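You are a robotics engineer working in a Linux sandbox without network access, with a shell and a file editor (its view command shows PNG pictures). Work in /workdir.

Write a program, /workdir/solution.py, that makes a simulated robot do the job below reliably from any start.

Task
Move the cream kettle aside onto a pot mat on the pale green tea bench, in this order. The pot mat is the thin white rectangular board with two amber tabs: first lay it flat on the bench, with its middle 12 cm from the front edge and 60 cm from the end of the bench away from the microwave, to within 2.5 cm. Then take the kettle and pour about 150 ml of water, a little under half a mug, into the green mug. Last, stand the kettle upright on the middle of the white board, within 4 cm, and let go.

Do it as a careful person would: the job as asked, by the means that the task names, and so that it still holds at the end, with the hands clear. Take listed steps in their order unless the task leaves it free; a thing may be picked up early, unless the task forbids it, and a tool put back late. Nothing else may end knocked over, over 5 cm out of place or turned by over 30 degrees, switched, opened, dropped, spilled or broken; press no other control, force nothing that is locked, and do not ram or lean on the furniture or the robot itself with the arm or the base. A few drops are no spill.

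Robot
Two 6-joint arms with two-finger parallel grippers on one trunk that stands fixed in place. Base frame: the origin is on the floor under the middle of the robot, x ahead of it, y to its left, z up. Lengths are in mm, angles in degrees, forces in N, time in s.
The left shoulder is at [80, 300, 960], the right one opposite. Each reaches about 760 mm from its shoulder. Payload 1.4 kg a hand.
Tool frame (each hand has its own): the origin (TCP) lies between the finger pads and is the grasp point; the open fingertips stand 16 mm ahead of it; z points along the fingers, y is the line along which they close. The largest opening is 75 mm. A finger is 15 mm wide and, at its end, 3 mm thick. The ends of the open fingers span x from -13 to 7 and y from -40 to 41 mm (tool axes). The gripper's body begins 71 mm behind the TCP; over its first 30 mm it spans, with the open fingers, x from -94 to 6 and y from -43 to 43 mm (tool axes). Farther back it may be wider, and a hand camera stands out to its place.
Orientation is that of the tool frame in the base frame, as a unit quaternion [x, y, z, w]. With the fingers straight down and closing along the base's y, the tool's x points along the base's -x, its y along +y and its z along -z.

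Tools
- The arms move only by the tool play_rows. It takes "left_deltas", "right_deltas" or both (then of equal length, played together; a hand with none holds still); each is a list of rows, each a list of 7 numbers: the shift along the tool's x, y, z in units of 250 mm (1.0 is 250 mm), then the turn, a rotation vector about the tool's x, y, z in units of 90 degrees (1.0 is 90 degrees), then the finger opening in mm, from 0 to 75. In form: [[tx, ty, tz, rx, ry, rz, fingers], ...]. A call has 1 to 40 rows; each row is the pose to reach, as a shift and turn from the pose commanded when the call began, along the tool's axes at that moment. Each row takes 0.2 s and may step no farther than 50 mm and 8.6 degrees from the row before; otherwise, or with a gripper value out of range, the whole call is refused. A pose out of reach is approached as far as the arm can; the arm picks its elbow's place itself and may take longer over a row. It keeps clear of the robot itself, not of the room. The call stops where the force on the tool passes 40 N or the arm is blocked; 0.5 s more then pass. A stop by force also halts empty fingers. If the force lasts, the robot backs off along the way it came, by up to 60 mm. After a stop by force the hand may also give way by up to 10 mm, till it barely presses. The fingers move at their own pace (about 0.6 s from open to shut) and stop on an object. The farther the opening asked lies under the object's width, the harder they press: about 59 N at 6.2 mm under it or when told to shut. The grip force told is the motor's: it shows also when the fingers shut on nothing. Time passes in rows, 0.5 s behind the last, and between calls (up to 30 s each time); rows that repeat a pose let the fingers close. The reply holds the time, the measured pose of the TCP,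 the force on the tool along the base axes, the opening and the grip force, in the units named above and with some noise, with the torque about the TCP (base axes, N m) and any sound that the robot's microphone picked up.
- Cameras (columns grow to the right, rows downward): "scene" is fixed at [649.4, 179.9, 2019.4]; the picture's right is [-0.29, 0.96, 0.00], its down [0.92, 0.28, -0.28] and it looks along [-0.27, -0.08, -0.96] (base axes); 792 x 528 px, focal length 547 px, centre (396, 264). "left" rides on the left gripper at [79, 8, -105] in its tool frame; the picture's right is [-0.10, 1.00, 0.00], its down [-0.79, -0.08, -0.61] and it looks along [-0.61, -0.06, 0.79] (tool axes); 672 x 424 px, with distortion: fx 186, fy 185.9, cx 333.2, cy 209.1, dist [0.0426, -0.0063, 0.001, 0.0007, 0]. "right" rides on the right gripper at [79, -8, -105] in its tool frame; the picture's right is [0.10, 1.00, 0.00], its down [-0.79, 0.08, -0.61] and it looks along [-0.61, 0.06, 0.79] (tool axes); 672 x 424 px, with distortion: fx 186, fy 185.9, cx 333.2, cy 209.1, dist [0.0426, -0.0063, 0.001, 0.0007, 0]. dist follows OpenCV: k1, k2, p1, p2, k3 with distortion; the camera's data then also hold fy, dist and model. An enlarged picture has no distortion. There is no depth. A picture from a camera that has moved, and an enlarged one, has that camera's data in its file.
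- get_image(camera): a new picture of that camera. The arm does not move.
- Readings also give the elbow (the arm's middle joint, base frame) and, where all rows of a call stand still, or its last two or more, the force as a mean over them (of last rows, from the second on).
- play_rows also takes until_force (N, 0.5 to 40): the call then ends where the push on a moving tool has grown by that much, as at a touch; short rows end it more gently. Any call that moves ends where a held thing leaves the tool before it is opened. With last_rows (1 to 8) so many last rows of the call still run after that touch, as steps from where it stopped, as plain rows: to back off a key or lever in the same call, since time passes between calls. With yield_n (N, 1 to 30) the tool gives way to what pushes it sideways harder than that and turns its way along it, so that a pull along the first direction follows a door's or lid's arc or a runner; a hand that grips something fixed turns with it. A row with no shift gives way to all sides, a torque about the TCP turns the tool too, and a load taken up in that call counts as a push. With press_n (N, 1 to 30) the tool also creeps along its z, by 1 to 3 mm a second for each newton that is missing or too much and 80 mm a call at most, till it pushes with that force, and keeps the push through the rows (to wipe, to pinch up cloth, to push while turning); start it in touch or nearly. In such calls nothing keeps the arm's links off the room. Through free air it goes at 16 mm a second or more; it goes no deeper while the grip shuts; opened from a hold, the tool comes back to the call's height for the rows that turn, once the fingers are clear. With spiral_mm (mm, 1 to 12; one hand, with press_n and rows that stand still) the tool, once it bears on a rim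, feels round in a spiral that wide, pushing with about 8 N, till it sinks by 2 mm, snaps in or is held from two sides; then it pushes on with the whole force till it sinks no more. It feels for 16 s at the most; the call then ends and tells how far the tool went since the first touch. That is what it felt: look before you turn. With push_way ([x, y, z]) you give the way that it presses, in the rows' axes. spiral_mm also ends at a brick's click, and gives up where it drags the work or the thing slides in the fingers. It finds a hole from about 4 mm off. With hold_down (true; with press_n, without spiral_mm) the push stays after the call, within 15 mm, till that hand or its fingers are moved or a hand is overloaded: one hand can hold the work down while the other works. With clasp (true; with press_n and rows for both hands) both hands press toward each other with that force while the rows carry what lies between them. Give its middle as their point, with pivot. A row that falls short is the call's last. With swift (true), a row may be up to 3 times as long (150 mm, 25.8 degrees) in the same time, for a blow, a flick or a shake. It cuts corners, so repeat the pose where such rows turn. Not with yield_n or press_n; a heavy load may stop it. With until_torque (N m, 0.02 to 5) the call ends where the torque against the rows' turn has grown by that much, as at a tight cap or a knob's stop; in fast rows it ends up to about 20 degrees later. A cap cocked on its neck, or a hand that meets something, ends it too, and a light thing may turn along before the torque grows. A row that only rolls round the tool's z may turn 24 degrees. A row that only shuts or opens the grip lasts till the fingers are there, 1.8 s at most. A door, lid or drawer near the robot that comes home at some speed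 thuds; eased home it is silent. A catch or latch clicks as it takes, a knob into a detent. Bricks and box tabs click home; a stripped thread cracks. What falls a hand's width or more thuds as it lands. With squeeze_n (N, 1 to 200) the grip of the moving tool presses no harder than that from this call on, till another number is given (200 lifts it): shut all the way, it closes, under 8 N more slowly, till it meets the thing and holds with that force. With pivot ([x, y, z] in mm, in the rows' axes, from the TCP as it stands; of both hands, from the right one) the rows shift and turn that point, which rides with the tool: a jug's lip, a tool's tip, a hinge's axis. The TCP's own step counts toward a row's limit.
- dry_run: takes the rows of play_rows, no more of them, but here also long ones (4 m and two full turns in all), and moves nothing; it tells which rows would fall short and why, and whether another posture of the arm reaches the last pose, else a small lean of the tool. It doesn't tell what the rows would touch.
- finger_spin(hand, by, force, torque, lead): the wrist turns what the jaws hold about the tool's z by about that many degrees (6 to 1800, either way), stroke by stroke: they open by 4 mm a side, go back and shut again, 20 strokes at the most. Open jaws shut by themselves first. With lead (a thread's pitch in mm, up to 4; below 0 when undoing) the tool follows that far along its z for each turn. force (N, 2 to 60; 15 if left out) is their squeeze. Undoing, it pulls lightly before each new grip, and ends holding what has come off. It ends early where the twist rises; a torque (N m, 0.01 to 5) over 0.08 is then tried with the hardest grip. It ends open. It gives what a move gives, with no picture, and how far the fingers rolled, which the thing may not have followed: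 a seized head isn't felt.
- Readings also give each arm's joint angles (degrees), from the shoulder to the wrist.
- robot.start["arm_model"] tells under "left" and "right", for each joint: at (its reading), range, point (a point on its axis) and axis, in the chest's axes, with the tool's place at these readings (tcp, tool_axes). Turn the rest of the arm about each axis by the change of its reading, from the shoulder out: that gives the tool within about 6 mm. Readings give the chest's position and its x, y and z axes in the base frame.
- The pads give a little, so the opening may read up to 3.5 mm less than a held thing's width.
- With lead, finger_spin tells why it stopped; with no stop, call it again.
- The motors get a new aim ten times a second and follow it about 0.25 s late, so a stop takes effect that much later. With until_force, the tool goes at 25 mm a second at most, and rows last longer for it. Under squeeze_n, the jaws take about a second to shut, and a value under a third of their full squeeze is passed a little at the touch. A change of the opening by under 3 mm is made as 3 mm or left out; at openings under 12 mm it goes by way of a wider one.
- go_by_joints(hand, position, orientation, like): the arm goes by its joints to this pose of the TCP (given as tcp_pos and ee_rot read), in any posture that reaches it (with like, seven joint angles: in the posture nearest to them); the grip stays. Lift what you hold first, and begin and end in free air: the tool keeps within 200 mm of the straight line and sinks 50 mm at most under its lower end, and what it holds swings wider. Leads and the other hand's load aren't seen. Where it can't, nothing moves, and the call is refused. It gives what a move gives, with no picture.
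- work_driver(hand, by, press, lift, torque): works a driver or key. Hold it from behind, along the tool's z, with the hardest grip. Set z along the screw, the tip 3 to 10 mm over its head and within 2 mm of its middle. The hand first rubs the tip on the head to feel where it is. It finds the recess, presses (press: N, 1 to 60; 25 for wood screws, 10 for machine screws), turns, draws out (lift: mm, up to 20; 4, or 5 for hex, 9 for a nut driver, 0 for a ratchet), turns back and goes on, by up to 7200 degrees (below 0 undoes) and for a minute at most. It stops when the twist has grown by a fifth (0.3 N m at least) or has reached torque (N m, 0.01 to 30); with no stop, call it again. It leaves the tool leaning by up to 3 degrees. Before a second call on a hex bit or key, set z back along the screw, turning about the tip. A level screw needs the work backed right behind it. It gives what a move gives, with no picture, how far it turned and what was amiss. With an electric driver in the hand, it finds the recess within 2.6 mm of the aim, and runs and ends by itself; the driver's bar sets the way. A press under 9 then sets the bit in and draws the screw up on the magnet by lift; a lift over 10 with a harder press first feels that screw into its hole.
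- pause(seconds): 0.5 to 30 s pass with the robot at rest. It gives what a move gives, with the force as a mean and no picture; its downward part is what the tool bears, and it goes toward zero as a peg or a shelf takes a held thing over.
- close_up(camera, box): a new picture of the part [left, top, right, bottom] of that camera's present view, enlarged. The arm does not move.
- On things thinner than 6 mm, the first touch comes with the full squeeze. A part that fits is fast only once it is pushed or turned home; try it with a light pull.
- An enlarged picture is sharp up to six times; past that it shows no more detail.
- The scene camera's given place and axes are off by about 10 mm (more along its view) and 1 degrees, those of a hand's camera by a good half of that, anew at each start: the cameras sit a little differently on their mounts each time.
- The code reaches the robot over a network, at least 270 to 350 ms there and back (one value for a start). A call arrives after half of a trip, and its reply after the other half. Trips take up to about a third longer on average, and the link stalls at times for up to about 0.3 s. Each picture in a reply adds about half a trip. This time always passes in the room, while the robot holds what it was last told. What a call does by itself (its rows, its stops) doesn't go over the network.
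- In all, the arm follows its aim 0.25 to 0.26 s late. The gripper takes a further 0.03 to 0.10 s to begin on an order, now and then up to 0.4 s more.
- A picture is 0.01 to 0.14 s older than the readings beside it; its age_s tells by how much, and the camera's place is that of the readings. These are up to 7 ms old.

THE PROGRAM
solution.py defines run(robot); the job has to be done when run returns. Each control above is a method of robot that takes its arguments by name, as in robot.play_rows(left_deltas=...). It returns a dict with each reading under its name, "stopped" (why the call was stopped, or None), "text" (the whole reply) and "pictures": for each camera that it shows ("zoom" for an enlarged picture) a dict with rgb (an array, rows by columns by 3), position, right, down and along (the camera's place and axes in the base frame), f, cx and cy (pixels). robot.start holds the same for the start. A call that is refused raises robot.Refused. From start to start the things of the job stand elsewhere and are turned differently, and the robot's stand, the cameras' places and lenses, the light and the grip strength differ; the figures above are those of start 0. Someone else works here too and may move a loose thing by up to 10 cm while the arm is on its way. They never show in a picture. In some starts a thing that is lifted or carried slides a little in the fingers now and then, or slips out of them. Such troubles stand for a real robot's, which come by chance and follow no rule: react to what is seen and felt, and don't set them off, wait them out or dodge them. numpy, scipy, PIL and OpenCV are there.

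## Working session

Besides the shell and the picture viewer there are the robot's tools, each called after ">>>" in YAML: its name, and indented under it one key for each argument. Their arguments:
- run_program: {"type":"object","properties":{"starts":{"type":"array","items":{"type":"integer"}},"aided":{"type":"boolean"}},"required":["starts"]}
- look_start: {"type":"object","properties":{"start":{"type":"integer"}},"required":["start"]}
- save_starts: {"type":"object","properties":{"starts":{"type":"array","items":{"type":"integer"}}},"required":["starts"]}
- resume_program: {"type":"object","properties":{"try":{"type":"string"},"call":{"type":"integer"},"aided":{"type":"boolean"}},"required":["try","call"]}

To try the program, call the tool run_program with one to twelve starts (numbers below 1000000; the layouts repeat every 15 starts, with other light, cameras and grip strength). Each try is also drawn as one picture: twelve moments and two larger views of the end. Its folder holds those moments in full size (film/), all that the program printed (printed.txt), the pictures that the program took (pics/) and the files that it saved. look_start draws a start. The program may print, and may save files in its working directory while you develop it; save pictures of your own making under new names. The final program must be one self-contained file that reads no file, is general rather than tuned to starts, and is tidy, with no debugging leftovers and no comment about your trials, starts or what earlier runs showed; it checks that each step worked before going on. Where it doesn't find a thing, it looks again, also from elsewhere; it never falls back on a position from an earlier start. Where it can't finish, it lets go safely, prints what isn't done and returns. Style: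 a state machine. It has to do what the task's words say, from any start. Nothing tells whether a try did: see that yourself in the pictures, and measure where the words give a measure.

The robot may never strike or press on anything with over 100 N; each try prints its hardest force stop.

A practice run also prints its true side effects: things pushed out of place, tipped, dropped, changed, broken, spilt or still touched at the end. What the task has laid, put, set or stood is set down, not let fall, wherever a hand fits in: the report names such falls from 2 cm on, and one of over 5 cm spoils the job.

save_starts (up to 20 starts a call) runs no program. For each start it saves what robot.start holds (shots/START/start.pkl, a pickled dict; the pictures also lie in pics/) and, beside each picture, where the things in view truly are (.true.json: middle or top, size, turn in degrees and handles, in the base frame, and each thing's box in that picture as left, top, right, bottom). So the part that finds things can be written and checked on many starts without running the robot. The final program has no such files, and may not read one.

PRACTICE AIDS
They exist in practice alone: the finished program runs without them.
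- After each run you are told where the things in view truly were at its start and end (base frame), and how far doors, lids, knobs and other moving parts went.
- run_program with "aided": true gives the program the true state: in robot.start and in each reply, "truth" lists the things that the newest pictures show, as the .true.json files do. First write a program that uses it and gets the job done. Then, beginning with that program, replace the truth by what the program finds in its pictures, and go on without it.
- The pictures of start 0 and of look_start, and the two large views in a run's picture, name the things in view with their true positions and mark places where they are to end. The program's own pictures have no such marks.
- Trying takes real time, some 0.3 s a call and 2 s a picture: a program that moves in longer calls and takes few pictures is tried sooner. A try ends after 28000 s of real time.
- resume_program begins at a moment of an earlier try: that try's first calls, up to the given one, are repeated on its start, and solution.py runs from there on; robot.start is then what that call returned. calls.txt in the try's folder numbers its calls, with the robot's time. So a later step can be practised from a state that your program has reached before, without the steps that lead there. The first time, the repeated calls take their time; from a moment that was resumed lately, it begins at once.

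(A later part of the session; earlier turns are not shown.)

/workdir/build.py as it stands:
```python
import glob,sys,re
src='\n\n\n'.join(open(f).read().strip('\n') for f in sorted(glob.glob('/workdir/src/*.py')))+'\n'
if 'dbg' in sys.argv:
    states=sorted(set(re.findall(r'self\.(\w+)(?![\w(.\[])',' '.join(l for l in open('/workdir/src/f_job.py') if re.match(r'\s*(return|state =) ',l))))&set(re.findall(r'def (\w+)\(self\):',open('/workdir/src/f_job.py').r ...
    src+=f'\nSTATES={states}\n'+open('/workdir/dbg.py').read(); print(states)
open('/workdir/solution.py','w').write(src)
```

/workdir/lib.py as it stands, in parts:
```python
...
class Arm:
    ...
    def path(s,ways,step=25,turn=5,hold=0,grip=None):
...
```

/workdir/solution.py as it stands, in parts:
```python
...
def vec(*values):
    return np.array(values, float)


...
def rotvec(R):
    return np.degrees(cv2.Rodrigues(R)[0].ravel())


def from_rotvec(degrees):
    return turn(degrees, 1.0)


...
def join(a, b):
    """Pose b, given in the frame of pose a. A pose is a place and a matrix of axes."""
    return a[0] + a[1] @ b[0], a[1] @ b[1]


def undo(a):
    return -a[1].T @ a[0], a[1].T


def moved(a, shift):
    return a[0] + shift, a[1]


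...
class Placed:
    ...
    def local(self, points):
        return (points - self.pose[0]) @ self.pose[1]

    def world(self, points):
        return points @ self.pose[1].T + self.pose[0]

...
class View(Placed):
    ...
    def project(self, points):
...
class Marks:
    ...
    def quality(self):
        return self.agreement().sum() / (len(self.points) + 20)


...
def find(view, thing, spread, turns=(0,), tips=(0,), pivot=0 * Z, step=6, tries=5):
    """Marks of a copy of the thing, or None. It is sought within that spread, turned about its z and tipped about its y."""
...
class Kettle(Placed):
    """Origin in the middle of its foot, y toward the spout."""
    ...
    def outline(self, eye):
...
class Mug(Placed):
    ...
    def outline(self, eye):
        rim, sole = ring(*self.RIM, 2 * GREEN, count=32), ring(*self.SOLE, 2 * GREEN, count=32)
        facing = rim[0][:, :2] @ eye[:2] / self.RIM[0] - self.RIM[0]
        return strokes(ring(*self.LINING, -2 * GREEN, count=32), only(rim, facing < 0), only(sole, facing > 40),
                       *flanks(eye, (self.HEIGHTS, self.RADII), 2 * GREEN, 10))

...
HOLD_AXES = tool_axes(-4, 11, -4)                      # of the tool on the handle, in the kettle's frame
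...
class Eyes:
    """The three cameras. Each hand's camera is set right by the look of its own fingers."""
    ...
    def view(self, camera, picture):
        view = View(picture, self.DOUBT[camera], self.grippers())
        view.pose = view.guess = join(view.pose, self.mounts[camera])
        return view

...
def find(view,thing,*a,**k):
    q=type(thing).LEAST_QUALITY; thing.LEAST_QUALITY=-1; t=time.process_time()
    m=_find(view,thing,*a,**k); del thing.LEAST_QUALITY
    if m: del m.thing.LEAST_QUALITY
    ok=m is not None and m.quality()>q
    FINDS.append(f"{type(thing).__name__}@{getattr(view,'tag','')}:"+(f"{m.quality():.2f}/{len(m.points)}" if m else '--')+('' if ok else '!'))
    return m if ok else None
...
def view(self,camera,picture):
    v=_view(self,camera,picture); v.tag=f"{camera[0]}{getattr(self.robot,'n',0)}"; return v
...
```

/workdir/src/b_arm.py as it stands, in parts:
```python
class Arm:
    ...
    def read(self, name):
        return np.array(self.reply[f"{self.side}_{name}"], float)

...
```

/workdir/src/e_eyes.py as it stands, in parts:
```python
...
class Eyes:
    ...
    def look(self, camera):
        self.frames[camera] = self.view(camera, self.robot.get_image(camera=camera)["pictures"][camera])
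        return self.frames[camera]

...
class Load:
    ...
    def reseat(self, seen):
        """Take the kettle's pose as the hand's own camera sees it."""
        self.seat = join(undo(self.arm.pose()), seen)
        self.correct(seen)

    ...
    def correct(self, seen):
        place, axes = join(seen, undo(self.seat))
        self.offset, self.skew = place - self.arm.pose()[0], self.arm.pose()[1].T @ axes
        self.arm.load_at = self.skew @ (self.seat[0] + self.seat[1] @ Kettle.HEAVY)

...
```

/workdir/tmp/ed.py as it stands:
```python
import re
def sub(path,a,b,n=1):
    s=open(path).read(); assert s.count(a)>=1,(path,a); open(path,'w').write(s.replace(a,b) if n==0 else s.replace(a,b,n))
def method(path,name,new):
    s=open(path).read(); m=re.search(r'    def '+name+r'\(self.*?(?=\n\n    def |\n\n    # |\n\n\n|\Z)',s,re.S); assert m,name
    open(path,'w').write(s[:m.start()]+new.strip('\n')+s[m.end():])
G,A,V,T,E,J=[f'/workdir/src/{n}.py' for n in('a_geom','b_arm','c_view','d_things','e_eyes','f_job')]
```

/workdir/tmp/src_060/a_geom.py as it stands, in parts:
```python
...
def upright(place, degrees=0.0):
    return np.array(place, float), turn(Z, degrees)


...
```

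>>> run_program:
  starts: [102]
  aided: true

```text
start 102: the program ran to its end; ended at 333 s after 134 calls; force stops 0; side effects: none; picture: runs/077_start102/film.png
truly, at the start (base frame, mm): place mat blank middle [383.0, -130.0, 902.0], turned -90.0 degrees; tea bench top [608.0, 100.0, 900.0], turned -90.0 degrees; kettle middle [688.0, 87.0, 1014.0], turned -90.0 degrees; mug middle [425.0, 200.0, 947.0], turned 108.0 degrees; microwave timer dial middle [438.0, 417.0, 997.0], turned to 0.0 degrees (shut 0.0, open 300.0); teaspoon middle [370.0, -458.0, 907.0], turned -90.0 degrees; microwave power dial middle [438.0, 417.0, 1094.0], turned to 180.0 degrees (shut 0.0, open 180.0); kitchen scale tare button middle [442.0, -493.0, 919.0], slid to -0.0 (shut 0.0, open 2.0); kitchen scale middle [528.0, -438.0, 909.0], turned -90.0 degrees; tea bench first drawer middle [511.0, 430.0, 797.0], slid to 0.0 (shut 0.0, open 320.0); microwave door middle [466.0, 646.0, 1041.0], turned to 0.0 degrees (shut 0.0, open 100.0); kettle switch middle [591.0, 63.0, 938.0], turned to 0.0 degrees (shut 0.0, open 14.0); tea bench second drawer middle [511.0, -230.0, 797.0], slid to 0.0 (shut 0.0, open 320.0); toaster browning dial middle [540.0, -168.0, 938.0], turned to 100.0 degrees (shut 0.0, open 250.0); kettle lid middle [689.0, 115.0, 1115.0], turned to -0.0 degrees (shut 0.0, open 82.0); kettle base middle [688.0, 118.0, 911.0], turned -90.0 degrees
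truly, at the end (base frame, mm): place mat blank middle [446.0, -41.0, 902.0], turned -91.0 degrees; tea bench top [608.0, 100.0, 900.0], turned -90.0 degrees; kettle middle [439.0, -72.0, 1002.0], turned -99.0 degrees; mug middle [425.0, 200.0, 947.0], turned 108.0 degrees; kettle switch middle [340.0, -80.0, 926.0], turned to 0.0 degrees (shut 0.0, open 14.0); kettle lid middle [444.0, -44.0, 1103.0], turned to -0.0 degrees (shut 0.0, open 82.0); teaspoon middle [370.0, -458.0, 907.0], turned -90.0 degrees; kitchen scale tare button middle [442.0, -493.0, 919.0], slid to -0.0 (shut 0.0, open 2.0); toaster browning dial middle [540.0, -168.0, 938.0], turned to 100.0 degrees (shut 0.0, open 250.0); toaster cancel button middle [543.0, -108.0, 938.0], slid to -0.0 (shut 0.0, open 2.0); kitchen scale middle [528.0, -438.0, 909.0], turned -90.0 degrees; toaster lever middle [649.0, -138.0, 1026.0], slid to -0.0 (shut 0.0, open 76.0); tea bench second drawer middle [511.0, -230.0, 797.0], slid to 0.0 (shut 0.0, open 320.0); toaster middle [680.0, -138.0, 995.0], turned -90.0 degrees
truly, parts that move: microwave timer dial turns from 0 (shut) to 300 (open) degrees: 0 at the start, 0 to 0 on the way, 0 at the end; microwave power dial turns from 0 (shut) to 180 (open) degrees: 180 at the start, 180 to 180 on the way, 180 at the end; kitchen scale tare button slides from 0 (shut) to 2 (open) mm: -0 at the start, -0 to -0 on the way, -0 at the end; tea bench first drawer slides from 0 (shut) to 320 (open) mm: 0 at the start, 0 to 0 on the way, 0 at the end; microwave door turns from 0 (shut) to 100 (open) degrees: 0 at the start, 0 to 0 on the way, 0 at the end; kettle switch turns from 0 (shut) to 14 (open) degrees: 0 at the start, 0 to 0 on the way, 0 at the end; tea bench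 second drawer slides from 0 (shut) to 320 (open) mm: 0 at the start, 0 to 0 on the way, 0 at the end; toaster browning dial turns from 0 (shut) to 250 (open) degrees: 100 at the start, 100 to 100 on the way, 100 at the end
.3] Mug@s123:0.54/34 Mug@r124:0.59/82 Kettle@s123:0.70/119 Kettle@r124:0.69/73
125 299.1 [gauge] level 45.0 Mug@r125:0.71/82 W 45.0:0.129 seen 4.0
127 309.7 [bring_back] K [ 205.4  135.8 1006.6] tilt 48.2 est-true [-9.5 -2.3  0. ] [ 0.  -0.1 -0.1] seat [  24.9 -136.8  120.3] [ -7.5 -14.4   0.8] grip 60.2 trk [-5.3  1.5 14.9] lead 47 gap 19.2 Mat@s127:0.82/122 Mat@s127:0.82/122
129 318.5 [hover] K [391.5 -35.6 972.9] tilt 4.1 est-true [-10.8   0.3   8.1] [-0.2  0.5 -0.3] seat [  29.4 -125.7  126.3] [-10.1 -16.7  -2.4] grip 59.6 trk [-3.8  1.8  3.2] lead 55 gap 19.2 Kettle@s129:0.69/70 Mat@s129:0.71/60 Mat@s129:0.71/60
133 332.3 [set_down] 
134 332.3 [check] mat true [-4.  9.] yaw -91.0 kettle-mat [-2.   0.5  2.1] tilt 0.0 Kettle@s134:0.64/115 Mat@s134:0.65/61 Mat@s134:0.65/61
All done.


                                                                                                                                                                                                                                                                                                                                                                                                                                                                                                                                                                                                                                                                                                                                                                                                                                                                                                                                                                                                                                                                                                                                                                                                                                                                                                                                                                                                                                  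                                                                                                                          
END 332.3 level 45.0 peak 83.2 todo [] {'survey': 2, 'find_kettle': 2, 'approach': 2, 'grip': 3, 'lift': 2, 'line_up': 3, 'aim': 14, 'gauge': 10, 'pour': 9, 'bring_back': 2, 'hover': 2, 'set_down': 2}
```

```bash
cd /workdir && grep -v '\[gauge\]\|\[pour\]' runs/077_start102/printed.txt | sed -n '7,40p' | sed 's/  */ /g' | cut -c1-250
```

```text
24 62.4 [grip] K [688. 118. 916.] yaw 0 est-true [ 0.6 -14.8 -5.8] [-8.3 -1.1 1.1] seen [-27. 10.9 8.2] e 68 gap 52.1 Kettle@l24:0.71/113
29 71.8 [turn_kettle] K [690.7 121.7 915.8] yaw -13 est-true [ -2. -18.5 -5.5] [-8.2 0.8 -1.1] seen [-27.7 13. 3. ] e 85 gap 51.6
33 76.4 [grip] K [692.4 121.9 916. ] yaw -10 est-true [ -5.3 -13.1 -6.5] [-7.9 1.1 0.9] seen [14. -0.6 -0. ] e 64 gap 20.8 seat [ 12.4 -124. 110.9] [-7.7 -1.1 -1.3] grip 60.2 trk [-2.6 -3.3 1.9] lead 11 gap 20.8 Kettle@l30:0.76/111 Kettle@l33:0.63/49
34 85.8 [lift] lip true [-13.4 -67.2 119.9] est [-60.3 -32.4 145.4] tilt 51.4 rot err [ 0.9 -14.8 8.9] seat [ 12.6 -132.1 128.5] [ -6.4 -16.6 5.7] grip 60.1 trk [-6.5 0.7 2.2] lead 38 gap 20.8
40 99.9 [line_up] lip true [-12.8 -64.8 117.4] est [-61.5 -30.6 143.1] tilt 52.2 rot err [ 1.2 -14.8 9.3] trk [-3. 0.5 2. ] lead 41 gap 20.8 bearing -62 view [ 39.2 33.8 24.5 47.7 49.7 -98.5]
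42 99.9 [aim] mug err [ 1.6 24.6] lip true [-13. -65.6 117.6] est [-44. -55.2 143.1] tilt 52.1 rot err [ 1.1 -14.8 9.4] Mug@s41:0.30/22! Mug@r42:0.56/82 Kettle@s41:0.38/139! Kettle@r42:0.44/57!
44 110.7 [find_load] K [ 169.3 125.9 1055. ] tilt 52.1 est-true [-17.7 -2.2 12.6] [-1.3 5.1 0. ] seat [ 13.2 -131.8 128.5] [ -6.2 -16.6 6.2] grip 60.0 trk [-3. 0.5 2. ] lead 41 gap 20.8 Kettle@l44:0.57/62
49 126.7 [line_up] lip true [-83.3 -7.7 143.2] est [-62.4 -31.3 136.3] tilt 47.4 rot err [-5.3 0.1 -0.3] trk [0.2 0.5 1.2] lead 40 gap 20.8 bearing -64 view [ 34.3 29.2 36.6 40.1 27.3 -109.6]
52 130.8 [aim] mug err [-15.4 2.5] lip true [-71.4 -30.9 52.4] est [-66.3 -27.9 56.2] tilt 52.5 rot err [-0.5 -0.1 0.1] Mug@s50:0.40/24 Mug@r51:0.61/81 Kettle@s50:0.71/153 Kettle@r51:0.65/59
54 130.8 [aim] mug err [-16.7 4.7] lip true [-71.4 -30.9 52.4] est [-64. -27.5 61.7] tilt 52.5 rot err [ 0.1 -0.2 0.3] Mug@s53:0.21/81! Mug@r54:0.62/81 Kettle@s53:0.70/146 Kettle@r54:0.69/114
59 141.6 [aim] mug err [-18. 4.7] lip true [-73.3 -34.3 45. ] est [-65.7 -30.4 53.6] tilt 53.5 rot err [0.3 0.2 0.2] Mug@s58:0.21/80! Mug@r59:0.62/81 Kettle@s58:0.69/154 Kettle@r59:0.70/115
64 152.4 [aim] mug err [-16.9 5.2] lip true [-72.3 -31.4 48.4] est [-65.2 -28.1 56.4] tilt 52.5 rot err [0.1 0.3 0.3] Mug@s63:0.21/80! Mug@r64:0.62/81 Kettle@s63:0.70/146 Kettle@r64:0.68/114
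69 163.1 [aim] mug err [-15.6 4. ] lip true [-64.1 -30.6 50.3] est [-56.7 -27.3 59.4] tilt 52.5 rot err [ 0.6 -0.1 0.2] Mug@s68:0.21/80! Mug@r69:0.62/81 Kettle@s68:0.71/140 Kettle@r69:0.70/110
72 174.9 [bring_back] K [187.8 152.5 988. ] tilt 52.5 est-true [-8.6 -1.7 8. ] [ 0.3 -0.5 0.3] seat [ 16.9 -131.8 131. ] [ -6.4 -21.2 7.9] grip 60.3 trk [-0.9 -1. 0.8] lead 43 gap 20.5 Mat@s72:0.82/122 Mat@s72:0.82/122
74 183.7 [hover] K [375.3 4.7 993. ] tilt 11.9 est-true [-10.1 0.4 12.1] [-0.1 0.5 -0. ] seat [ 19. -117.1 139.1] [ -6.9 -27.9 12.3] grip 59.1 trk [-3.9 -3.1 -4. ] lead 58 gap 20.8 Kettle@s74:0.67/75 Mat@s74:0.73/71 Mat@s74:0.74/70
78 198.3 [set_down] 
80 203.4 [find_kettle] K [421.3 4.8 904.3] yaw -21 est-true [-10.7 -1. 9.1] [-0.1 -0. -0.1] seen [-101.9 33.1 54.6] e 127 gap 51.6 Kettle@s79:0.61/121
84 208.7 [approach] K [421.3 4.8 904.3] yaw -21 est-true [ -0.6 -21.1 -7.8] [-9.4 1.6 -3.1] seen [-25.8 10.4 8.7] e 127 gap 51.6 Kettle@l81:0.75/120 Kettle@l83:0.64/143
88 213.2 [grip] K [423.1 4.2 904.2] yaw -19 est-true [ -6.7 -16.2 -8. ] [-8.6 1.8 0.5] seen [15.4 -0.6 -2.2] e 113 gap 20.8 seat [ 13.5 -126.6 108.9] [-9.2 -0.4 -0.7] grip 60.0 trk [-2.8 -2. 1. ] lead 9 gap 20.8 Kettle@l85:0.78/105 Kettle@l88:0.60/49
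89 222.7 [lift] lip true [-71.7 -49.4 121.2] est [-60.8 -29.7 144.8] tilt 53.8 rot err [ 3. -1.7 -2.1] seat [ 10.4 -135.1 108.7] [-6. -1.9 -3.5] grip 59.7 trk [-3.4 2.1 3.1] lead 35 gap 20.5
93 233.3 [line_up] lip true [-71.7 -49.3 119.9] est [-61.2 -29.5 145.1] tilt 54.2 rot err [ 3.6 -1.7 -2.1] trk [-3.3 2.1 3. ] lead 35 gap 20.5 bearing -62 view [ 37.6 21.9 48.3 30.4 40.6 -99.3]
96 237.4 [aim] mug err [-10.1 2.7] lip true [-69.4 -27.1 62.7] est [-67.7 -24.7 63.3] tilt 51.8 rot err [0.4 0.3 0.2] Mug@s94:0.52/34 Mug@r95:0.59/82 Kettle@s94:0.69/138 Kettle@r95:0.64/55
98 237.4 [aim] mug err [-11.5 -1.1] lip true [-69.2 -26.1 62.6] est [-68.1 -24.6 61.7] tilt 51.5 rot err [ 0.2 -0.1 0.2] Mug@s97:0.54/34 Mug@r98:0.60/82 Kettle@s97:0.69/122 Kettle@r98:0.68/104
103 248.0 [aim] mug err [-12.6 -1.7] lip true [-65.1 -26.7 67. ] est [-63.9 -24.2 65.5] tilt 50.8 rot err [0.1 0.2 0.2] Mug@s102:0.53/34 Mug@r103:0.61/82 Kettle@s102:0.68/117 Kettle@r103:0.68/101
108 258.6 [aim] mug err [-13.6 -1.2] lip true [-56.7 -28.7 61.3] est [-54.7 -26.5 62.3] tilt 50.4 rot err [ 0.1 -0.1 0.3] Mug@s107:0.55/34 Mug@r108:0.59/82 Kettle@s107:0.71/111 Kettle@r108:0.68/101
112 268.5 [aim] mug err [-13.6 -1.1] lip true [-60.1 -25.1 70.4] est [-56.8 -22.8 72.6] tilt 49.5 rot err [ 0.5 -0.1 0.1] Mug@s111:0.54/34 Mug@r112:0.60/82 Kettle@s111:0.72/111 Kettle@r112:0.67/98
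116 278.7 [aim] mug err [-13.2 -1.2] lip true [-60.2 -25.7 72.6] est [-57.5 -23.8 74.1] tilt 48.8 rot err [ 0.1 -0.4 0.4] Mug@s115:0.54/34 Mug@r116:0.60/82 Kettle@s115:0.71/112 Kettle@r116:0.69/85
120 288.8 [aim] mug err [-12.4 -1.9] lip true [-63.7 -24.6 79.1] est [-60.5 -22.2 80. ] tilt 47.8 rot err [ 0.1 -0.2 -0.1] Mug@s119:0.54/34 Mug@r120:0.59/82 Kettle@s119:0.72/115 Kettle@r120:0.69/77
124 299.1 [aim] mug err [-12.3 -1.4] lip true [-66.5 -24.6 84. ] est [-64. -22.3 83.3] tilt 48.2 rot err [ 0.1 0.2 -0.3] Mug@s123:0.54/34 Mug@r124:0.59/82 Kettle@s123:0.70/119 Kettle@r124:0.69/73
127 309.7 [bring_back] K [ 205.4 135.8 1006.6] tilt 48.2 est-true [-9.5 -2.3 0. ] [ 0. -0.1 -0.1] seat [ 24.9 -136.8 120.3] [ -7.5 -14.4 0.8] grip 60.2 trk [-5.3 1.5 14.9] lead 47 gap 19.2 Mat@s127:0.82/122 Mat@s127:0.82/122
129 318.5 [hover] K [391.5 -35.6 972.9] tilt 4.1 est-true [-10.8 0.3 8.1] [-0.2 0.5 -0.3] seat [ 29.4 -125.7 126.3] [-10.1 -16.7 -2.4] grip 59.6 trk [-3.8 1.8 3.2] lead 55 gap 19.2 Kettle@s129:0.69/70 Mat@s129:0.71/60 Mat@s129:0.71/60
133 332.3 [set_down] 
134 332.3 [check] mat true [-4. 9.] yaw -91.0 kettle-mat [-2. 0.5 2.1] tilt 0.0 Kettle@s134:0.64/115 Mat@s134:0.65/61 Mat@s134:0.65/61
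All done.
```

```bash
cd /workdir && cat tmp/mk.sh tmp/tail7.py; python3 - <<'EOF'
import pickle
for r in('053_start102','077_start102'):
    S=pickle.load(open(f'/workdir/runs/{r}/states.pkl','rb'))
    k=[k for k,s in S.items() if s['name']=='lift'][0]; print(k,list(S[k]['job']),list(S[k]['arms'][0]))
EOF
```

```text
cd /workdir; python3 build.py dbg >/dev/null; echo "$2" >> solution.py; cat tmp/$1 >> solution.py; python3 -c "import solution"
def run(robot):
    j,name=restore(robot,RUN,CALL)
    first=getattr(j,name); 
    import types
    survey=j.survey
    def go():
        del j.survey; return first
    go.__name__='resume'; j.survey=go; j.run()
    print('\n'*2+' '*1500)
    print('END',j.robot.t,'level',j.level,'peak',round(j.peak,1),'todo',j.to_do,{k:v for k,v in j.visits.items() if v>1})
30 ['visits', 'goal', 'kettle', 'mug', 'bearing', 'peak', 'level', 'viewpoint', 'to_do'] ['command', 'aim', 'q', 'drag', 'trim', 'opening', 'weight', 'load_at']
33 ['visits', 'goal', 'kettle', 'mug', 'bearing', 'peak', 'level', 'viewpoint', 'to_do'] ['command', 'aim', 'q', 'drag', 'trim', 'opening', 'weight', 'load_at', 'unsure']
```

```bash
cd /workdir && sed -i "s/^    j,name=restore(robot,RUN,CALL)$/    j,name=restore(robot,RUN,CALL)/" tmp/tail7.py && python3 - <<'EOF'
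s=open('/workdir/dbg.py').read()
s=s.replace("' '*1500)","' '*1700)")
open('/workdir/dbg.py','w').write(s)
EOF
bash tmp/mk.sh tail7.py "RUN,CALL='053_start102',30"
```

```text
(no output)
```

>>> resume_program:
  try: "053_start102"
  call: 30
  aided: true

```text
start 102: the program ran to its end; ended at 329 s after 102 calls; force stops 0; side effects: none; picture: runs/078_start102/film.png
truly, at the start (base frame, mm): place mat blank middle [383.0, -130.0, 902.0], turned -90.0 degrees; tea bench top [608.0, 100.0, 900.0], turned -90.0 degrees; kettle middle [688.0, 87.0, 1014.0], turned -90.0 degrees; mug middle [425.0, 200.0, 947.0], turned 108.0 degrees; microwave timer dial middle [438.0, 417.0, 997.0], turned to 0.0 degrees (shut 0.0, open 300.0); teaspoon middle [370.0, -458.0, 907.0], turned -90.0 degrees; microwave power dial middle [438.0, 417.0, 1094.0], turned to 180.0 degrees (shut 0.0, open 180.0); kitchen scale tare button middle [442.0, -493.0, 919.0], slid to -0.0 (shut 0.0, open 2.0); kitchen scale middle [528.0, -438.0, 909.0], turned -90.0 degrees; tea bench first drawer middle [511.0, 430.0, 797.0], slid to 0.0 (shut 0.0, open 320.0); microwave door middle [466.0, 646.0, 1041.0], turned to 0.0 degrees (shut 0.0, open 100.0); kettle switch middle [591.0, 63.0, 938.0], turned to 0.0 degrees (shut 0.0, open 14.0); tea bench second drawer middle [511.0, -230.0, 797.0], slid to 0.0 (shut 0.0, open 320.0); toaster browning dial middle [540.0, -168.0, 938.0], turned to 100.0 degrees (shut 0.0, open 250.0); kettle lid middle [689.0, 115.0, 1115.0], turned to -0.0 degrees (shut 0.0, open 82.0); kettle base middle [688.0, 118.0, 911.0], turned -90.0 degrees
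truly, at the end (base frame, mm): place mat blank middle [454.0, -36.0, 902.0], turned -96.0 degrees; tea bench top [608.0, 100.0, 900.0], turned -90.0 degrees; kettle middle [473.0, -51.0, 1002.0], turned -92.0 degrees; mug middle [425.0, 200.0, 947.0], turned 108.0 degrees; kettle switch middle [376.0, -71.0, 926.0], turned to 0.0 degrees (shut 0.0, open 14.0); kettle lid middle [475.0, -23.0, 1103.0], turned to -0.0 degrees (shut 0.0, open 82.0); teaspoon middle [370.0, -458.0, 907.0], turned -90.0 degrees; toaster cancel button middle [543.0, -108.0, 938.0], slid to -0.0 (shut 0.0, open 2.0); toaster browning dial middle [540.0, -168.0, 938.0], turned to 100.0 degrees (shut 0.0, open 250.0); kitchen scale tare button middle [442.0, -493.0, 919.0], slid to -0.0 (shut 0.0, open 2.0); toaster lever middle [649.0, -138.0, 1026.0], slid to -0.0 (shut 0.0, open 76.0); kitchen scale middle [528.0, -438.0, 909.0], turned -90.0 degrees; tea bench second drawer middle [511.0, -230.0, 797.0], slid to 0.0 (shut 0.0, open 320.0); toaster middle [680.0, -138.0, 995.0], turned -90.0 degrees; kettle base middle [688.0, 118.0, 911.0], turned -90.0 degrees; mug middle [768.0, -298.0, 947.0], turned 30.0 degrees
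truly, parts that move: microwave timer dial turns from 0 (shut) to 300 (open) degrees: 0 at the start, 0 to 0 on the way, 0 at the end; microwave power dial turns from 0 (shut) to 180 (open) degrees: 180 at the start, 180 to 180 on the way, 180 at the end; kitchen scale tare button slides from 0 (shut) to 2 (open) mm: -0 at the start, -0 to -0 on the way, -0 at the end; tea bench first drawer slides from 0 (shut) to 320 (open) mm: 0 at the start, 0 to 0 on the way, 0 at the end; microwave door turns from 0 (shut) to 100 (open) degrees: 0 at the start, 0 to 0 on the way, 0 at the end; kettle switch turns from 0 (shut) to 14 (open) degrees: 0 at the start, 0 to 7.3 on the way, 0 at the end; tea bench second drawer slides from 0 (shut) to 320 (open) mm: 0 at the start, 0 to 0 on the way, 0 at the end; toaster browning dial turns from 0 (shut) to 250 (open) degrees: 100 at the start, 100 to 100 on the way, 100 at the end
2.9 1083.7] tilt 50.4 est-true [-6.6 -2.6 -0.7] [ 0.3 -0.4 -0.3] trk [-7.6 -4.1  8.8] lead 56 gap 19.2 Mat@s87:0.79/88 Mat@s87:0.79/88
95 305.5 [survey] mat true [ 2. 11.] yaw -97.0 est [6.6 6.5] K [ 194.3  143.2 1083.7] tilt 50.1 est-true [-7.4 -3.  -0.7] [ 0.1 -0.1 -0.3] trk [-7.6 -4.1  8.8] lead 56 gap 19.2 Mat@s93:0.82/122 Mat@r94:0.79/122 Bench@r94:0.61/116
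97 312.6 [hover] K [374.  -33.9 953.5] tilt 10.5 est-true [-12.8  -9.1  -4.2] [ -5.4   0.4 -12.4] seat [  35.6 -130.3  134.7] [-12.5 -27.9  -7.9] grip 59.9 trk [ 6.3  0.6 -7. ] lead 68 gap 18.9 Kettle@s97:0.53/90 Mat@s97:0.70/56 Mat@s97:0.70/57
101 328.1 [set_down] 
102 328.1 [check] mat true [ 4. 14.] yaw -96.0 kettle-mat [20.1 17.2  2.4] tilt 0.2 Kettle@s102:0.64/111 Mat@s102:0.63/63 Mat@s102:0.63/63
All done.


                                                                                                                                                                                                                                                                                                                                                                                                                                                                                                                                                                                                                                                                                                                                                                                                                                                                                                                                                                                                                                                                                                                                                                                                                                                                                                                                                                                                                                                                                                                                                            
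END 328.1 level 45.5 peak 82.5 todo [] {'survey': 4, 'slide_mat': 2, 'find_kettle': 2, 'approach': 2, 'grip': 2, 'lift': 3, 'line_up': 2, 'aim': 10, 'bring_back': 2, 'hover': 2, 'set_down': 2, 'gauge': 7, 'pour': 6}
```

```bash
cd /workdir && grep -v '\[gauge\]\|\[pour\]\|\[aim\]' runs/078_start102/printed.txt | sed 's/  */ /g' | cut -c1-260 | head -40
```

```text
 >> 3 80.8 ['stopped in row 19 (left hand): the held thing left the tool; the commanded pose is now the measured one']
4 82.2 [lift] lip true [ 65.7 203.5 120.5] est [ 69.6 229.9 161.5] tilt 15.8 rot err [ 0.4 -4.1 -5.5] seat [ 1.5 -124.3 136.4] [-7.6 -3.9 -8.3] grip 60.0 trk [0. 0. 0.] lead 63 gap 21.9
Step 'lift' failed: the left arm was stopped with the kettle.
5 82.2 [take_stock] K [576.7 123.7 941.3] tilt 15.8 est-true [-33.6 -12.3 12. ] [-3. 5.1 14.1] seat [ 1.5 -124.3 136.4] [-7.6 -3.9 -8.3] grip 60.0 trk [0. 0. 0.] lead 63 gap 21.9 Kettle@l5:0.62/45
6 93.4 [lift] lip true [-49.8 -27.2 144.7] est [-56.7 -31.5 126.5] tilt 40.3 rot err [-9.4 -7.1 1.1] seat [ 1.6 -134.4 131.1] [ -8.6 -13.3 -20.5] grip 60.2 trk [0. 0. 0.] lead 54 gap 21.6
11 106.9 [line_up] lip true [-49.4 -23.5 153.7] est [-59.4 -29.2 135.6] tilt 42.4 rot err [-9.7 -6.7 1.3] trk [ 1.6 -2.1 -2.6] lead 55 gap 21.6 bearing -58 view [ 32.7 19.9 55.1 26.6 23.6 -107.1]
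16 119.6 [bring_back] K [ 213.6 132.9 1058.7] tilt 42.4 est-true [-15.3 -7.1 -1. ] [-0. 0.5 0.8] seat [ 1.6 -133.7 129.3] [ -9. -12.9 -20.2] grip 60.4 trk [ 1.6 -2.1 -2.6] lead 55 gap 21.6 Mat@s16:0.82/122 Mat@s16:0.82/122
18 127.7 [hover] K [ 383.5 29.2 1000. ] tilt 6.7 est-true [-10.8 -0.6 7.3] [-0.4 0.3 0.1] seat [ 9.8 -125.3 137.4] [-12.2 -14.6 -20.2] grip 59.9 trk [-2.1 2. -7.4] lead 75 gap 21.3 Kettle@s18:0.68/60 Mat@s18:0.76/73 Mat@s18:0.76/73
 >> 21 139.0 ['heard: click']
 >> 22 142.1 ['heard: click']
22 142.1 [set_down] 
24 147.5 [find_kettle] K [432.3 34.2 904.4] yaw -3 est-true [-11.1 -2.3 10.4] [-0.2 -0. -0.3] seen [-98. 36.3 42.8] e 112 gap 52.4 Kettle@s23:0.69/143
29 153.9 [approach] K [432.3 34.2 904.4] yaw -3 est-true [ -5.8 -20.7 -8.7] [-9.1 0.6 2. ] seen [-24.8 12.7 6.7] e 110 gap 52.4 Kettle@l25:0.74/121 Kettle@l28:0.74/137
35 160.6 [grip] K [435.2 34. 904. ] yaw -0 est-true [ -0.6 -16.5 -8.9] [-8.5 -2.1 -1.3] seen [22.4 0.2 -4.5] e 103 gap 20.8 seat [ 15.3 -126. 105.8] [-9.2 -0.2 -1.5] grip 60.1 trk [ 0.5 -2.8 -0.2] lead 2 gap 20.8 Kettle@l30:0.72/111 Kettle@l35:0.59/48
36 170.1 [lift] lip true [-54.2 -80.5 108.3] est [-72.1 -45.3 137.3] tilt 56.3 rot err [ 2.5 -8.2 -0.4] seat [ 8.5 -134. 117.9] [-6.7 -8.5 -1.2] grip 60.1 trk [-15.6 0.6 1.7] lead 44 gap 20.8
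41 181.9 [line_up] lip true [-42.6 -66.7 103.9] est [-61.4 -31.5 134.2] tilt 56.6 rot err [ 2.6 -8.7 -0.6] trk [ 0.9 -0.4 0.3] lead 44 gap 20.8 bearing -64 view [ 39.6 20.8 45.8 35.7 51.1 -97.1]
81 265.7 [bring_back] K [ 193.4 142.9 1082.7] tilt 50.4 est-true [-6.6 -2.6 0.3] [ 0.3 -0.4 -0.3] seat [ 25.8 -132. 122.3] [ -6.5 -17.9 6. ] grip 60.3 trk [-7.6 -4.1 8.8] lead 56 gap 19.2 Mat@s80:0.82/122 Mat@s80:0.82/122
84 271.8 [survey] mat true [-7. 31.] yaw -98.0 est [-2.7 25.9] K [ 193.4 142.9 1082.7] tilt 50.4 est-true [-6.6 -2.6 0.3] [ 0.3 -0.4 -0.3] trk [-7.6 -4.1 8.8] lead 56 gap 19.2 Mat@s83:0.82/122 Mat@r84:0.79/122 Bench@r84:0.60/115
91 290.5 [slide_mat] mat true [ 2. 11.] yaw -97.0 K [ 193.4 142.9 1083.7] tilt 50.4 est-true [-6.6 -2.6 -0.7] [ 0.3 -0.4 -0.3] trk [-7.6 -4.1 8.8] lead 56 gap 19.2 Mat@s87:0.79/88 Mat@s87:0.79/88
95 305.5 [survey] mat true [ 2. 11.] yaw -97.0 est [6.6 6.5] K [ 194.3 143.2 1083.7] tilt 50.1 est-true [-7.4 -3. -0.7] [ 0.1 -0.1 -0.3] trk [-7.6 -4.1 8.8] lead 56 gap 19.2 Mat@s93:0.82/122 Mat@r94:0.79/122 Bench@r94:0.61/116
97 312.6 [hover] K [374. -33.9 953.5] tilt 10.5 est-true [-12.8 -9.1 -4.2] [ -5.4 0.4 -12.4] seat [ 35.6 -130.3 134.7] [-12.5 -27.9 -7.9] grip 59.9 trk [ 6.3 0.6 -7. ] lead 68 gap 18.9 Kettle@s97:0.53/90 Mat@s97:0.70/56 Mat@s97:0.70/57
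101 328.1 [set_down] 
102 328.1 [check] mat true [ 4. 14.] yaw -96.0 kettle-mat [20.1 17.2 2.4] tilt 0.2 Kettle@s102:0.64/111 Mat@s102:0.63/63 Mat@s102:0.63/63
All done.


 
END 328.1 level 45.5 peak 82.5 todo [] {'survey': 4, 'slide_mat': 2, 'find_kettle': 2, 'approach': 2, 'grip': 2, 'lift': 3, 'line_up': 2, 'aim': 10, 'bring_back': 2, 'hover': 2, 'set_down': 2, 'gauge': 7, 'pour': 6}
```

```bash
cd /workdir && python3 build.py && cp solution.py tmp/cur.py && ls runs/078_start102/pics | head -12 && cat > tmp/t50.py <<'EOF'
import sys,pickle,json,time; sys.path.insert(0,'/workdir/tmp')
from cur import *
from PIL import Image
np.set_printoptions(precision=1,suppress=True,linewidth=200)
def pic(path):
    d=json.load(open(path+'.json')); d['rgb']=np.array(Image.open(path+'.png').convert('RGB')); return d
class FA:
    def __init__(s,p,g): s.p,s.g=p,g
    def pose(s): return s.p
    def read(s,n): return s.g
S=pickle.load(open('runs/078_start102/states.pkl','rb'))
k=[k for k,s in S.items() if s['name']=='take_stock'][0]; s=S[k]
e=Eyes.__new__(Eyes); e.mounts=s['mounts']; e.arms=[FA(s['arms'][0]['aim'],21.9),FA(s['arms'][1]['aim'],0)]
v=e.view('left',pic(sys.argv[1])); tool=s['arms'][0]['aim']; pose=join(tool,s['load']['seat'])
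print('seat0',undo(s['load']['seat'])[0],rotvec(s['load']['seat'][1].T@HOLD_AXES.T))
def show(m):
    st=undo(join(undo(tool),m.thing.pose)); print(round(m.quality(),2),len(m.points),st[0],rotvec(st[1]@HOLD_AXES.T))
t=time.time()
m=find(v,Kettle(moved(pose,-20*pose[1][:,2]),(15,15,15,5,5,5)),(32,32,40),turns=range(-70,31,10),tips=range(-20,51,10),pivot=Kettle.GRIP+20*Z,step=8,tries=12); show(m); print(time.time()-t)
img=v.picture.copy() if hasattr(v,'picture') else pic(sys.argv[1])['rgb'].copy()
img=cv2.resize(img,None,fx=2,fy=2)
for p in v.project(m.thing.world(m.thing.outline(m.thing.local(v.pose[0]))[0])): cv2.circle(img,tuple(int(2*x) for x in p),2,(255,0,0),-1)
for rz in (-15,-8,0):
  for ry in (-8,0):
    seat=undo((vec(3,-124,128),from_rotvec(vec(0,ry,rz))@HOLD_AXES))
    m2=find(v,Kettle(join(tool,seat),(15,15,15,5,5,5)),(10,10,10),step=5); print(rz,ry,end=' '); m2 and show(m2)
    if m2 and (rz,ry)==(-8,0):
        for p in v.project(m2.thing.world(m2.thing.outline(m2.thing.local(v.pose[0]))[0])): cv2.circle(img,tuple(int(2*x) for x in p),2,(0,255,0),-1)
Image.fromarray(img).save('tmp/v.png')
EOF
python3 tmp/t50.py $(ls runs/078_start102/pics/*_left.png | sed -n 2p | sed 's/.png//'); ls runs/078_start102/pics/*_left.png | head -4
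```

```text
041_left.json
041_left.png
042_scene.json
042_scene.png
043_right.json
043_right.png
047_left.json
047_left.png
051_right.json
051_right.png
055_right.json
055_right.png
seat0 [  12.8 -126.4   94.2] [ 0.1 -1.2 -2.5]
0.62 45 [   1.6 -123.6  121. ] [ -0.8  -4.5 -22. ]
1.5769331455230713
-15 -8 0.62 46 [   1.8 -123.4  121.4] [ -0.7  -3.9 -17.8]
-15 0 0.62 50 [   3.5 -124.   121.9] [ -0.4  -3.6 -10.9]
-8 -8 0.62 48 [   3.5 -124.   121.8] [ -0.4  -4.1 -11. ]
-8 0 0.62 48 [   4.3 -124.1  121.9] [ -0.3  -2.3 -10.1]
0 -8 0.54 58 [   7.5 -125.1  121.4] [ 0.7 -3.5 -4.4]
0 0 0.57 55 [   6.1 -124.6  121.8] [ 0.1 -2.1 -7. ]
runs/078_start102/pics/041_left.png
runs/078_start102/pics/047_left.png
runs/078_start102/pics/072_left.png
runs/078_start102/pics/076_left.png
```

View /workdir/tmp/v.png

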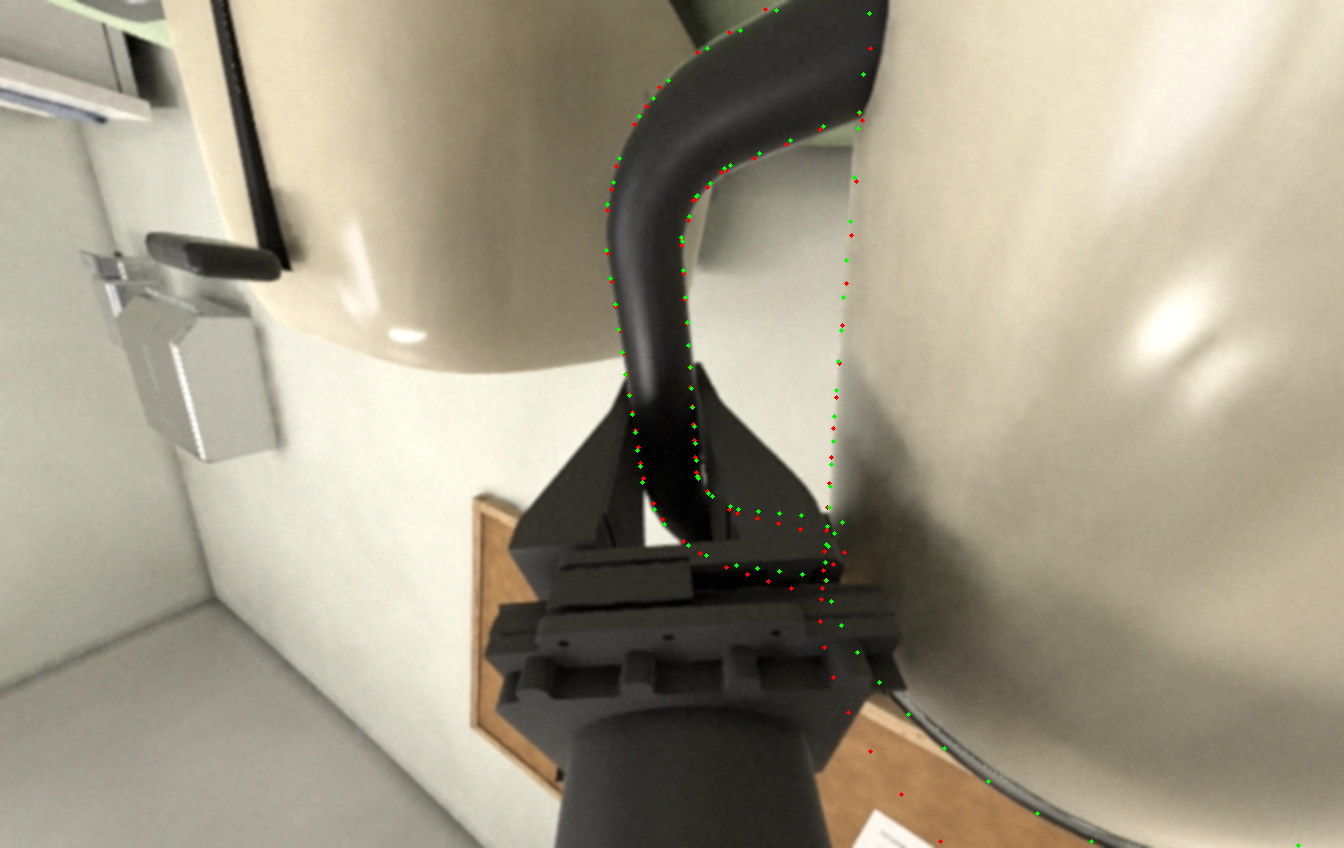

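```bash
cd /workdir && cat > tmp/e52.py <<'EOF'
import sys; sys.path.insert(0,'/workdir/tmp')
from ed import *
method(J,'seek_load','''
    def seek_load(self):
        """Seek the held kettle widely. The hand's camera tells how far it has slid, the scene camera how far it has turned."""
        def seek(camera, pose):
            return find(self.eyes.look(camera), Kettle(pose, (15, 15, 15, 5, 5, 5)), (32, 32, 32), turns=range(-70, 31, 10),
                        tips=range(-20, 51, 10), pivot=Kettle.GRIP, step=8, tries=12)

        near = seek("left", join(self.left.pose(), join(self.load.seat, upright(-20 * Z))))
        if near:
            self.load.reseat(near.thing.pose)
        far = seek("scene", self.load.pose())
        if far:
            self.load.correct(far.thing.pose)
''')
EOF
python3 tmp/e52.py && awk 'length>128' src/*.py; bash tmp/mk.sh tail7.py "RUN,CALL='053_start102',30"
```

```text
(no output)
```

>>> resume_program:
  try: "053_start102"
  call: 30
  aided: true

```text
start 102: the program ran to its end; ended at 260 s after 78 calls; force stops 0; side effects: none; picture: runs/079_start102/film.png
truly, at the start (base frame, mm): place mat blank middle [383.0, -130.0, 902.0], turned -90.0 degrees; tea bench top [608.0, 100.0, 900.0], turned -90.0 degrees; kettle middle [688.0, 87.0, 1014.0], turned -90.0 degrees; mug middle [425.0, 200.0, 947.0], turned 108.0 degrees; microwave timer dial middle [438.0, 417.0, 997.0], turned to 0.0 degrees (shut 0.0, open 300.0); teaspoon middle [370.0, -458.0, 907.0], turned -90.0 degrees; microwave power dial middle [438.0, 417.0, 1094.0], turned to 180.0 degrees (shut 0.0, open 180.0); kitchen scale tare button middle [442.0, -493.0, 919.0], slid to -0.0 (shut 0.0, open 2.0); kitchen scale middle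 [528.0, -438.0, 909.0], turned -90.0 degrees; tea bench first drawer middle [511.0, 430.0, 797.0], slid to 0.0 (shut 0.0, open 320.0); microwave door middle [466.0, 646.0, 1041.0], turned to 0.0 degrees (shut 0.0, open 100.0); kettle switch middle [591.0, 63.0, 938.0], turned to 0.0 degrees (shut 0.0, open 14.0); tea bench second drawer middle [511.0, -230.0, 797.0], slid to 0.0 (shut 0.0, open 320.0); toaster browning dial middle [540.0, -168.0, 938.0], turned to 100.0 degrees (shut 0.0, open 250.0); kettle lid middle [689.0, 115.0, 1115.0], turned to -0.0 degrees (shut 0.0, open 82.0); kettle base middle [688.0, 118.0, 911.0], turned -90.0 degrees
truly, at the end (base frame, mm): place mat blank middle [451.0, -40.0, 902.0], turned -90.0 degrees; tea bench top [608.0, 100.0, 900.0], turned -90.0 degrees; kettle middle [446.0, -71.0, 1002.0], turned -100.0 degrees; mug middle [425.0, 200.0, 947.0], turned 108.0 degrees; kettle switch middle [347.0, -79.0, 926.0], turned to 0.0 degrees (shut 0.0, open 14.0); kettle lid middle [451.0, -43.0, 1103.0], turned to -0.0 degrees (shut 0.0, open 82.0); teaspoon middle [370.0, -458.0, 907.0], turned -90.0 degrees; toaster browning dial middle [540.0, -168.0, 938.0], turned to 100.0 degrees (shut 0.0, open 250.0); kitchen scale tare button middle [442.0, -493.0, 919.0], slid to -0.0 (shut 0.0, open 2.0); toaster cancel button middle [543.0, -108.0, 938.0], slid to -0.0 (shut 0.0, open 2.0); kitchen scale middle [528.0, -438.0, 909.0], turned -90.0 degrees; toaster lever middle [649.0, -138.0, 1026.0], slid to -0.0 (shut 0.0, open 76.0); tea bench second drawer middle [511.0, -230.0, 797.0], slid to 0.0 (shut 0.0, open 320.0); toaster middle [680.0, -138.0, 995.0], turned -90.0 degrees
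truly, parts that move: microwave timer dial turns from 0 (shut) to 300 (open) degrees: 0 at the start, 0 to 0 on the way, 0 at the end; microwave power dial turns from 0 (shut) to 180 (open) degrees: 180 at the start, 180 to 180 on the way, 180 at the end; kitchen scale tare button slides from 0 (shut) to 2 (open) mm: -0 at the start, -0 to -0 on the way, -0 at the end; tea bench first drawer slides from 0 (shut) to 320 (open) mm: 0 at the start, 0 to 0 on the way, 0 at the end; microwave door turns from 0 (shut) to 100 (open) degrees: 0 at the start, 0 to 0 on the way, 0 at the end; kettle switch turns from 0 (shut) to 14 (open) degrees: 0 at the start, 0 to 0 on the way, 0 at the end; tea bench second drawer slides from 0 (shut) to 320 (open) mm: 0 at the start, 0 to 0 on the way, 0 at the end; toaster browning dial turns from 0 (shut) to 250 (open) degrees: 100 at the start, 100 to 100 on the way, 100 at the end
8  69.5] tilt 49.5 rot err [ 0.3 -0.  -0.2] Mug@s67:0.47/26 Mug@r68:0.57/82 Kettle@s67:0.64/112 Kettle@r68:0.70/74
69 225.6 [gauge] level 44.0 Mug@r69:0.70/70 W 44.0:0.122 seen 4.0
71 236.2 [bring_back] K [ 197.8  137.1 1000.6] tilt 49.8 est-true [-4.7 -3.4 -4. ] [-0.4 -0.9  0.1] seat [  21.8 -134.6  112.9] [-6.3 -9.4  1.2] grip 60.7 trk [-4.4 -1.   8.1] lead 45 gap 19.4 Mat@s71:0.82/122 Mat@s71:0.82/122
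73 245.3 [hover] K [403.1 -33.1 977.4] tilt 7.0 est-true [-12.3  -0.4   6.9] [-0.2  0.8  0.2] seat [  28.  -123.3  119.4] [ -9.3 -11.7   1.8] grip 60.1 trk [ 2.  -2.4 -0.1] lead 62 gap 19.2 Kettle@s73:0.63/71 Mat@s73:0.72/58 Mat@s73:0.72/58
77 259.1 [set_down] 
78 259.1 [check] mat true [ 1. 10.] yaw -90.0 kettle-mat [1.1 0.2 2. ] tilt 0.1 Kettle@s78:0.63/118 Mat@s78:0.67/64 Mat@s78:0.67/64
All done.


                                                                                                                                                                                                                                                                                                                                                                                                                                                                                                                                                                                                                                                                                                                                                                                                                                                                                                                                                                                                                                                                                                                                                                                                                                                                                                                                                                                                                                                                                                                                                            
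END 259.1 level 44.0 peak 82.6 todo [] {'survey': 2, 'find_kettle': 2, 'approach': 2, 'grip': 2, 'lift': 3, 'bring_back': 2, 'hover': 2, 'set_down': 2, 'aim': 8, 'gauge': 7, 'pour': 6}
```

```bash
cd /workdir && grep -v '\[gauge\]\|\[pour\]\|\[aim\]' runs/079_start102/printed.txt | sed 's/  */ /g' | cut -c1-240 | head -12
```

```text
 >> 3 80.7 ['stopped in row 19 (left hand): the held thing left the tool; the commanded pose is now the measured one']
4 82.1 [lift] lip true [ 63.6 199.2 119.8] est [ 67.8 226.7 164.3] tilt 15.8 rot err [ 0.8 -2.9 -6. ] seat [ -1.4 -124.2 138.5] [-7.3 -2.7 -8.6] grip 60.0 trk [0. 0. 0.] lead 65 gap 22.4
Step 'lift' failed: the left arm was stopped with the kettle.
6 82.1 [take_stock] K [573.2 120.8 941.7] tilt 15.8 est-true [-11.2 -4.4 10.3] [-1. 0.1 -0.1] seat [ -1.4 -124.2 138.5] [-7.3 -2.7 -8.6] grip 60.0 trk [0. 0. 0.] lead 65 gap 22.4 Kettle@l5:0.62/46 Kettle@s6:0.64/99
7 94.6 [lift] lip true [ 22.6 -140.9 288.4] est [ 26.4 -106. 289. ] tilt 4.0 rot err [-3.7 -5.4 -9.9] seat [ 6.5 -121.7 136.6] [ -9.9 -7.7 -18.4] grip 59.7 trk [0. 0. 0.] lead 61 gap 22.1
8 94.6 [bring_back] K [ 364.1 12.5 1092.7] tilt 4.0 est-true [26.2 1.9 6.9] [-0.9 -6.5 -9.9] seat [ 6.5 -121.7 136.6] [ -9.9 -7.7 -18.4] grip 59.7 trk [0. 0. 0.] lead 61 gap 22.1 Mat@s8:0.76/74 Mat@s8:0.76/74
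10 102.7 [hover] K [367. 10.6 992.3] tilt 5.7 est-true [-10.8 -0.5 7.9] [-0.4 0.4 0.1] seat [ 4.1 -121.3 139. ] [-10. -6.9 -15.6] grip 59.9 trk [ 2.8 -0.2 0.4] lead 64 gap 22.1 Kettle@s10:0.67/50 Mat@s10:0.76/73 Mat@s10:0.76/73
14 117.2 [set_down] 
16 122.3 [find_kettle] K [430.4 6. 904.3] yaw 4 est-true [-12. -1.8 9.3] [-0.2 0.1 -0.2] seen [-100.4 27.7 50.5] e 94 gap 52.1 Kettle@s15:0.66/121
21 128.5 [approach] K [430.4 6. 904.3] yaw 4 est-true [ -3.2 -19.2 -8.7] [-9. 0. 2.1] seen [-26.8 11.3 6.1] e 96 gap 52.1 Kettle@l17:0.75/122 Kettle@l20:0.75/139
28 136.2 [grip] K [432.5 6.1 903.7] yaw 6 est-true [ -0.6 -16.1 -9.6] [-9.1 0.2 0.7] seen [14.8 -1.9 -5.4] e 89 gap 20.8 seat [ 16.3 -126.1 104.2] [-9.2 0.4 -1.7] grip 59.7 trk [-0.2 -2.9 -1.8] lead 15 gap 20.8 Kettle@l22:0.79/112 Kettle@l2
29 145.9 [lift] lip true [-62.4 -49.3 111.3] est [-62.1 -28.3 136. ] tilt 53.4 rot err [ 3.2 -3.6 -1.3] seat [ 12.4 -136.2 106.6] [-6.1 -3. -4.1] grip 59.9 trk [-2.5 2.1 -7.5] lead 44 gap 20.5
```

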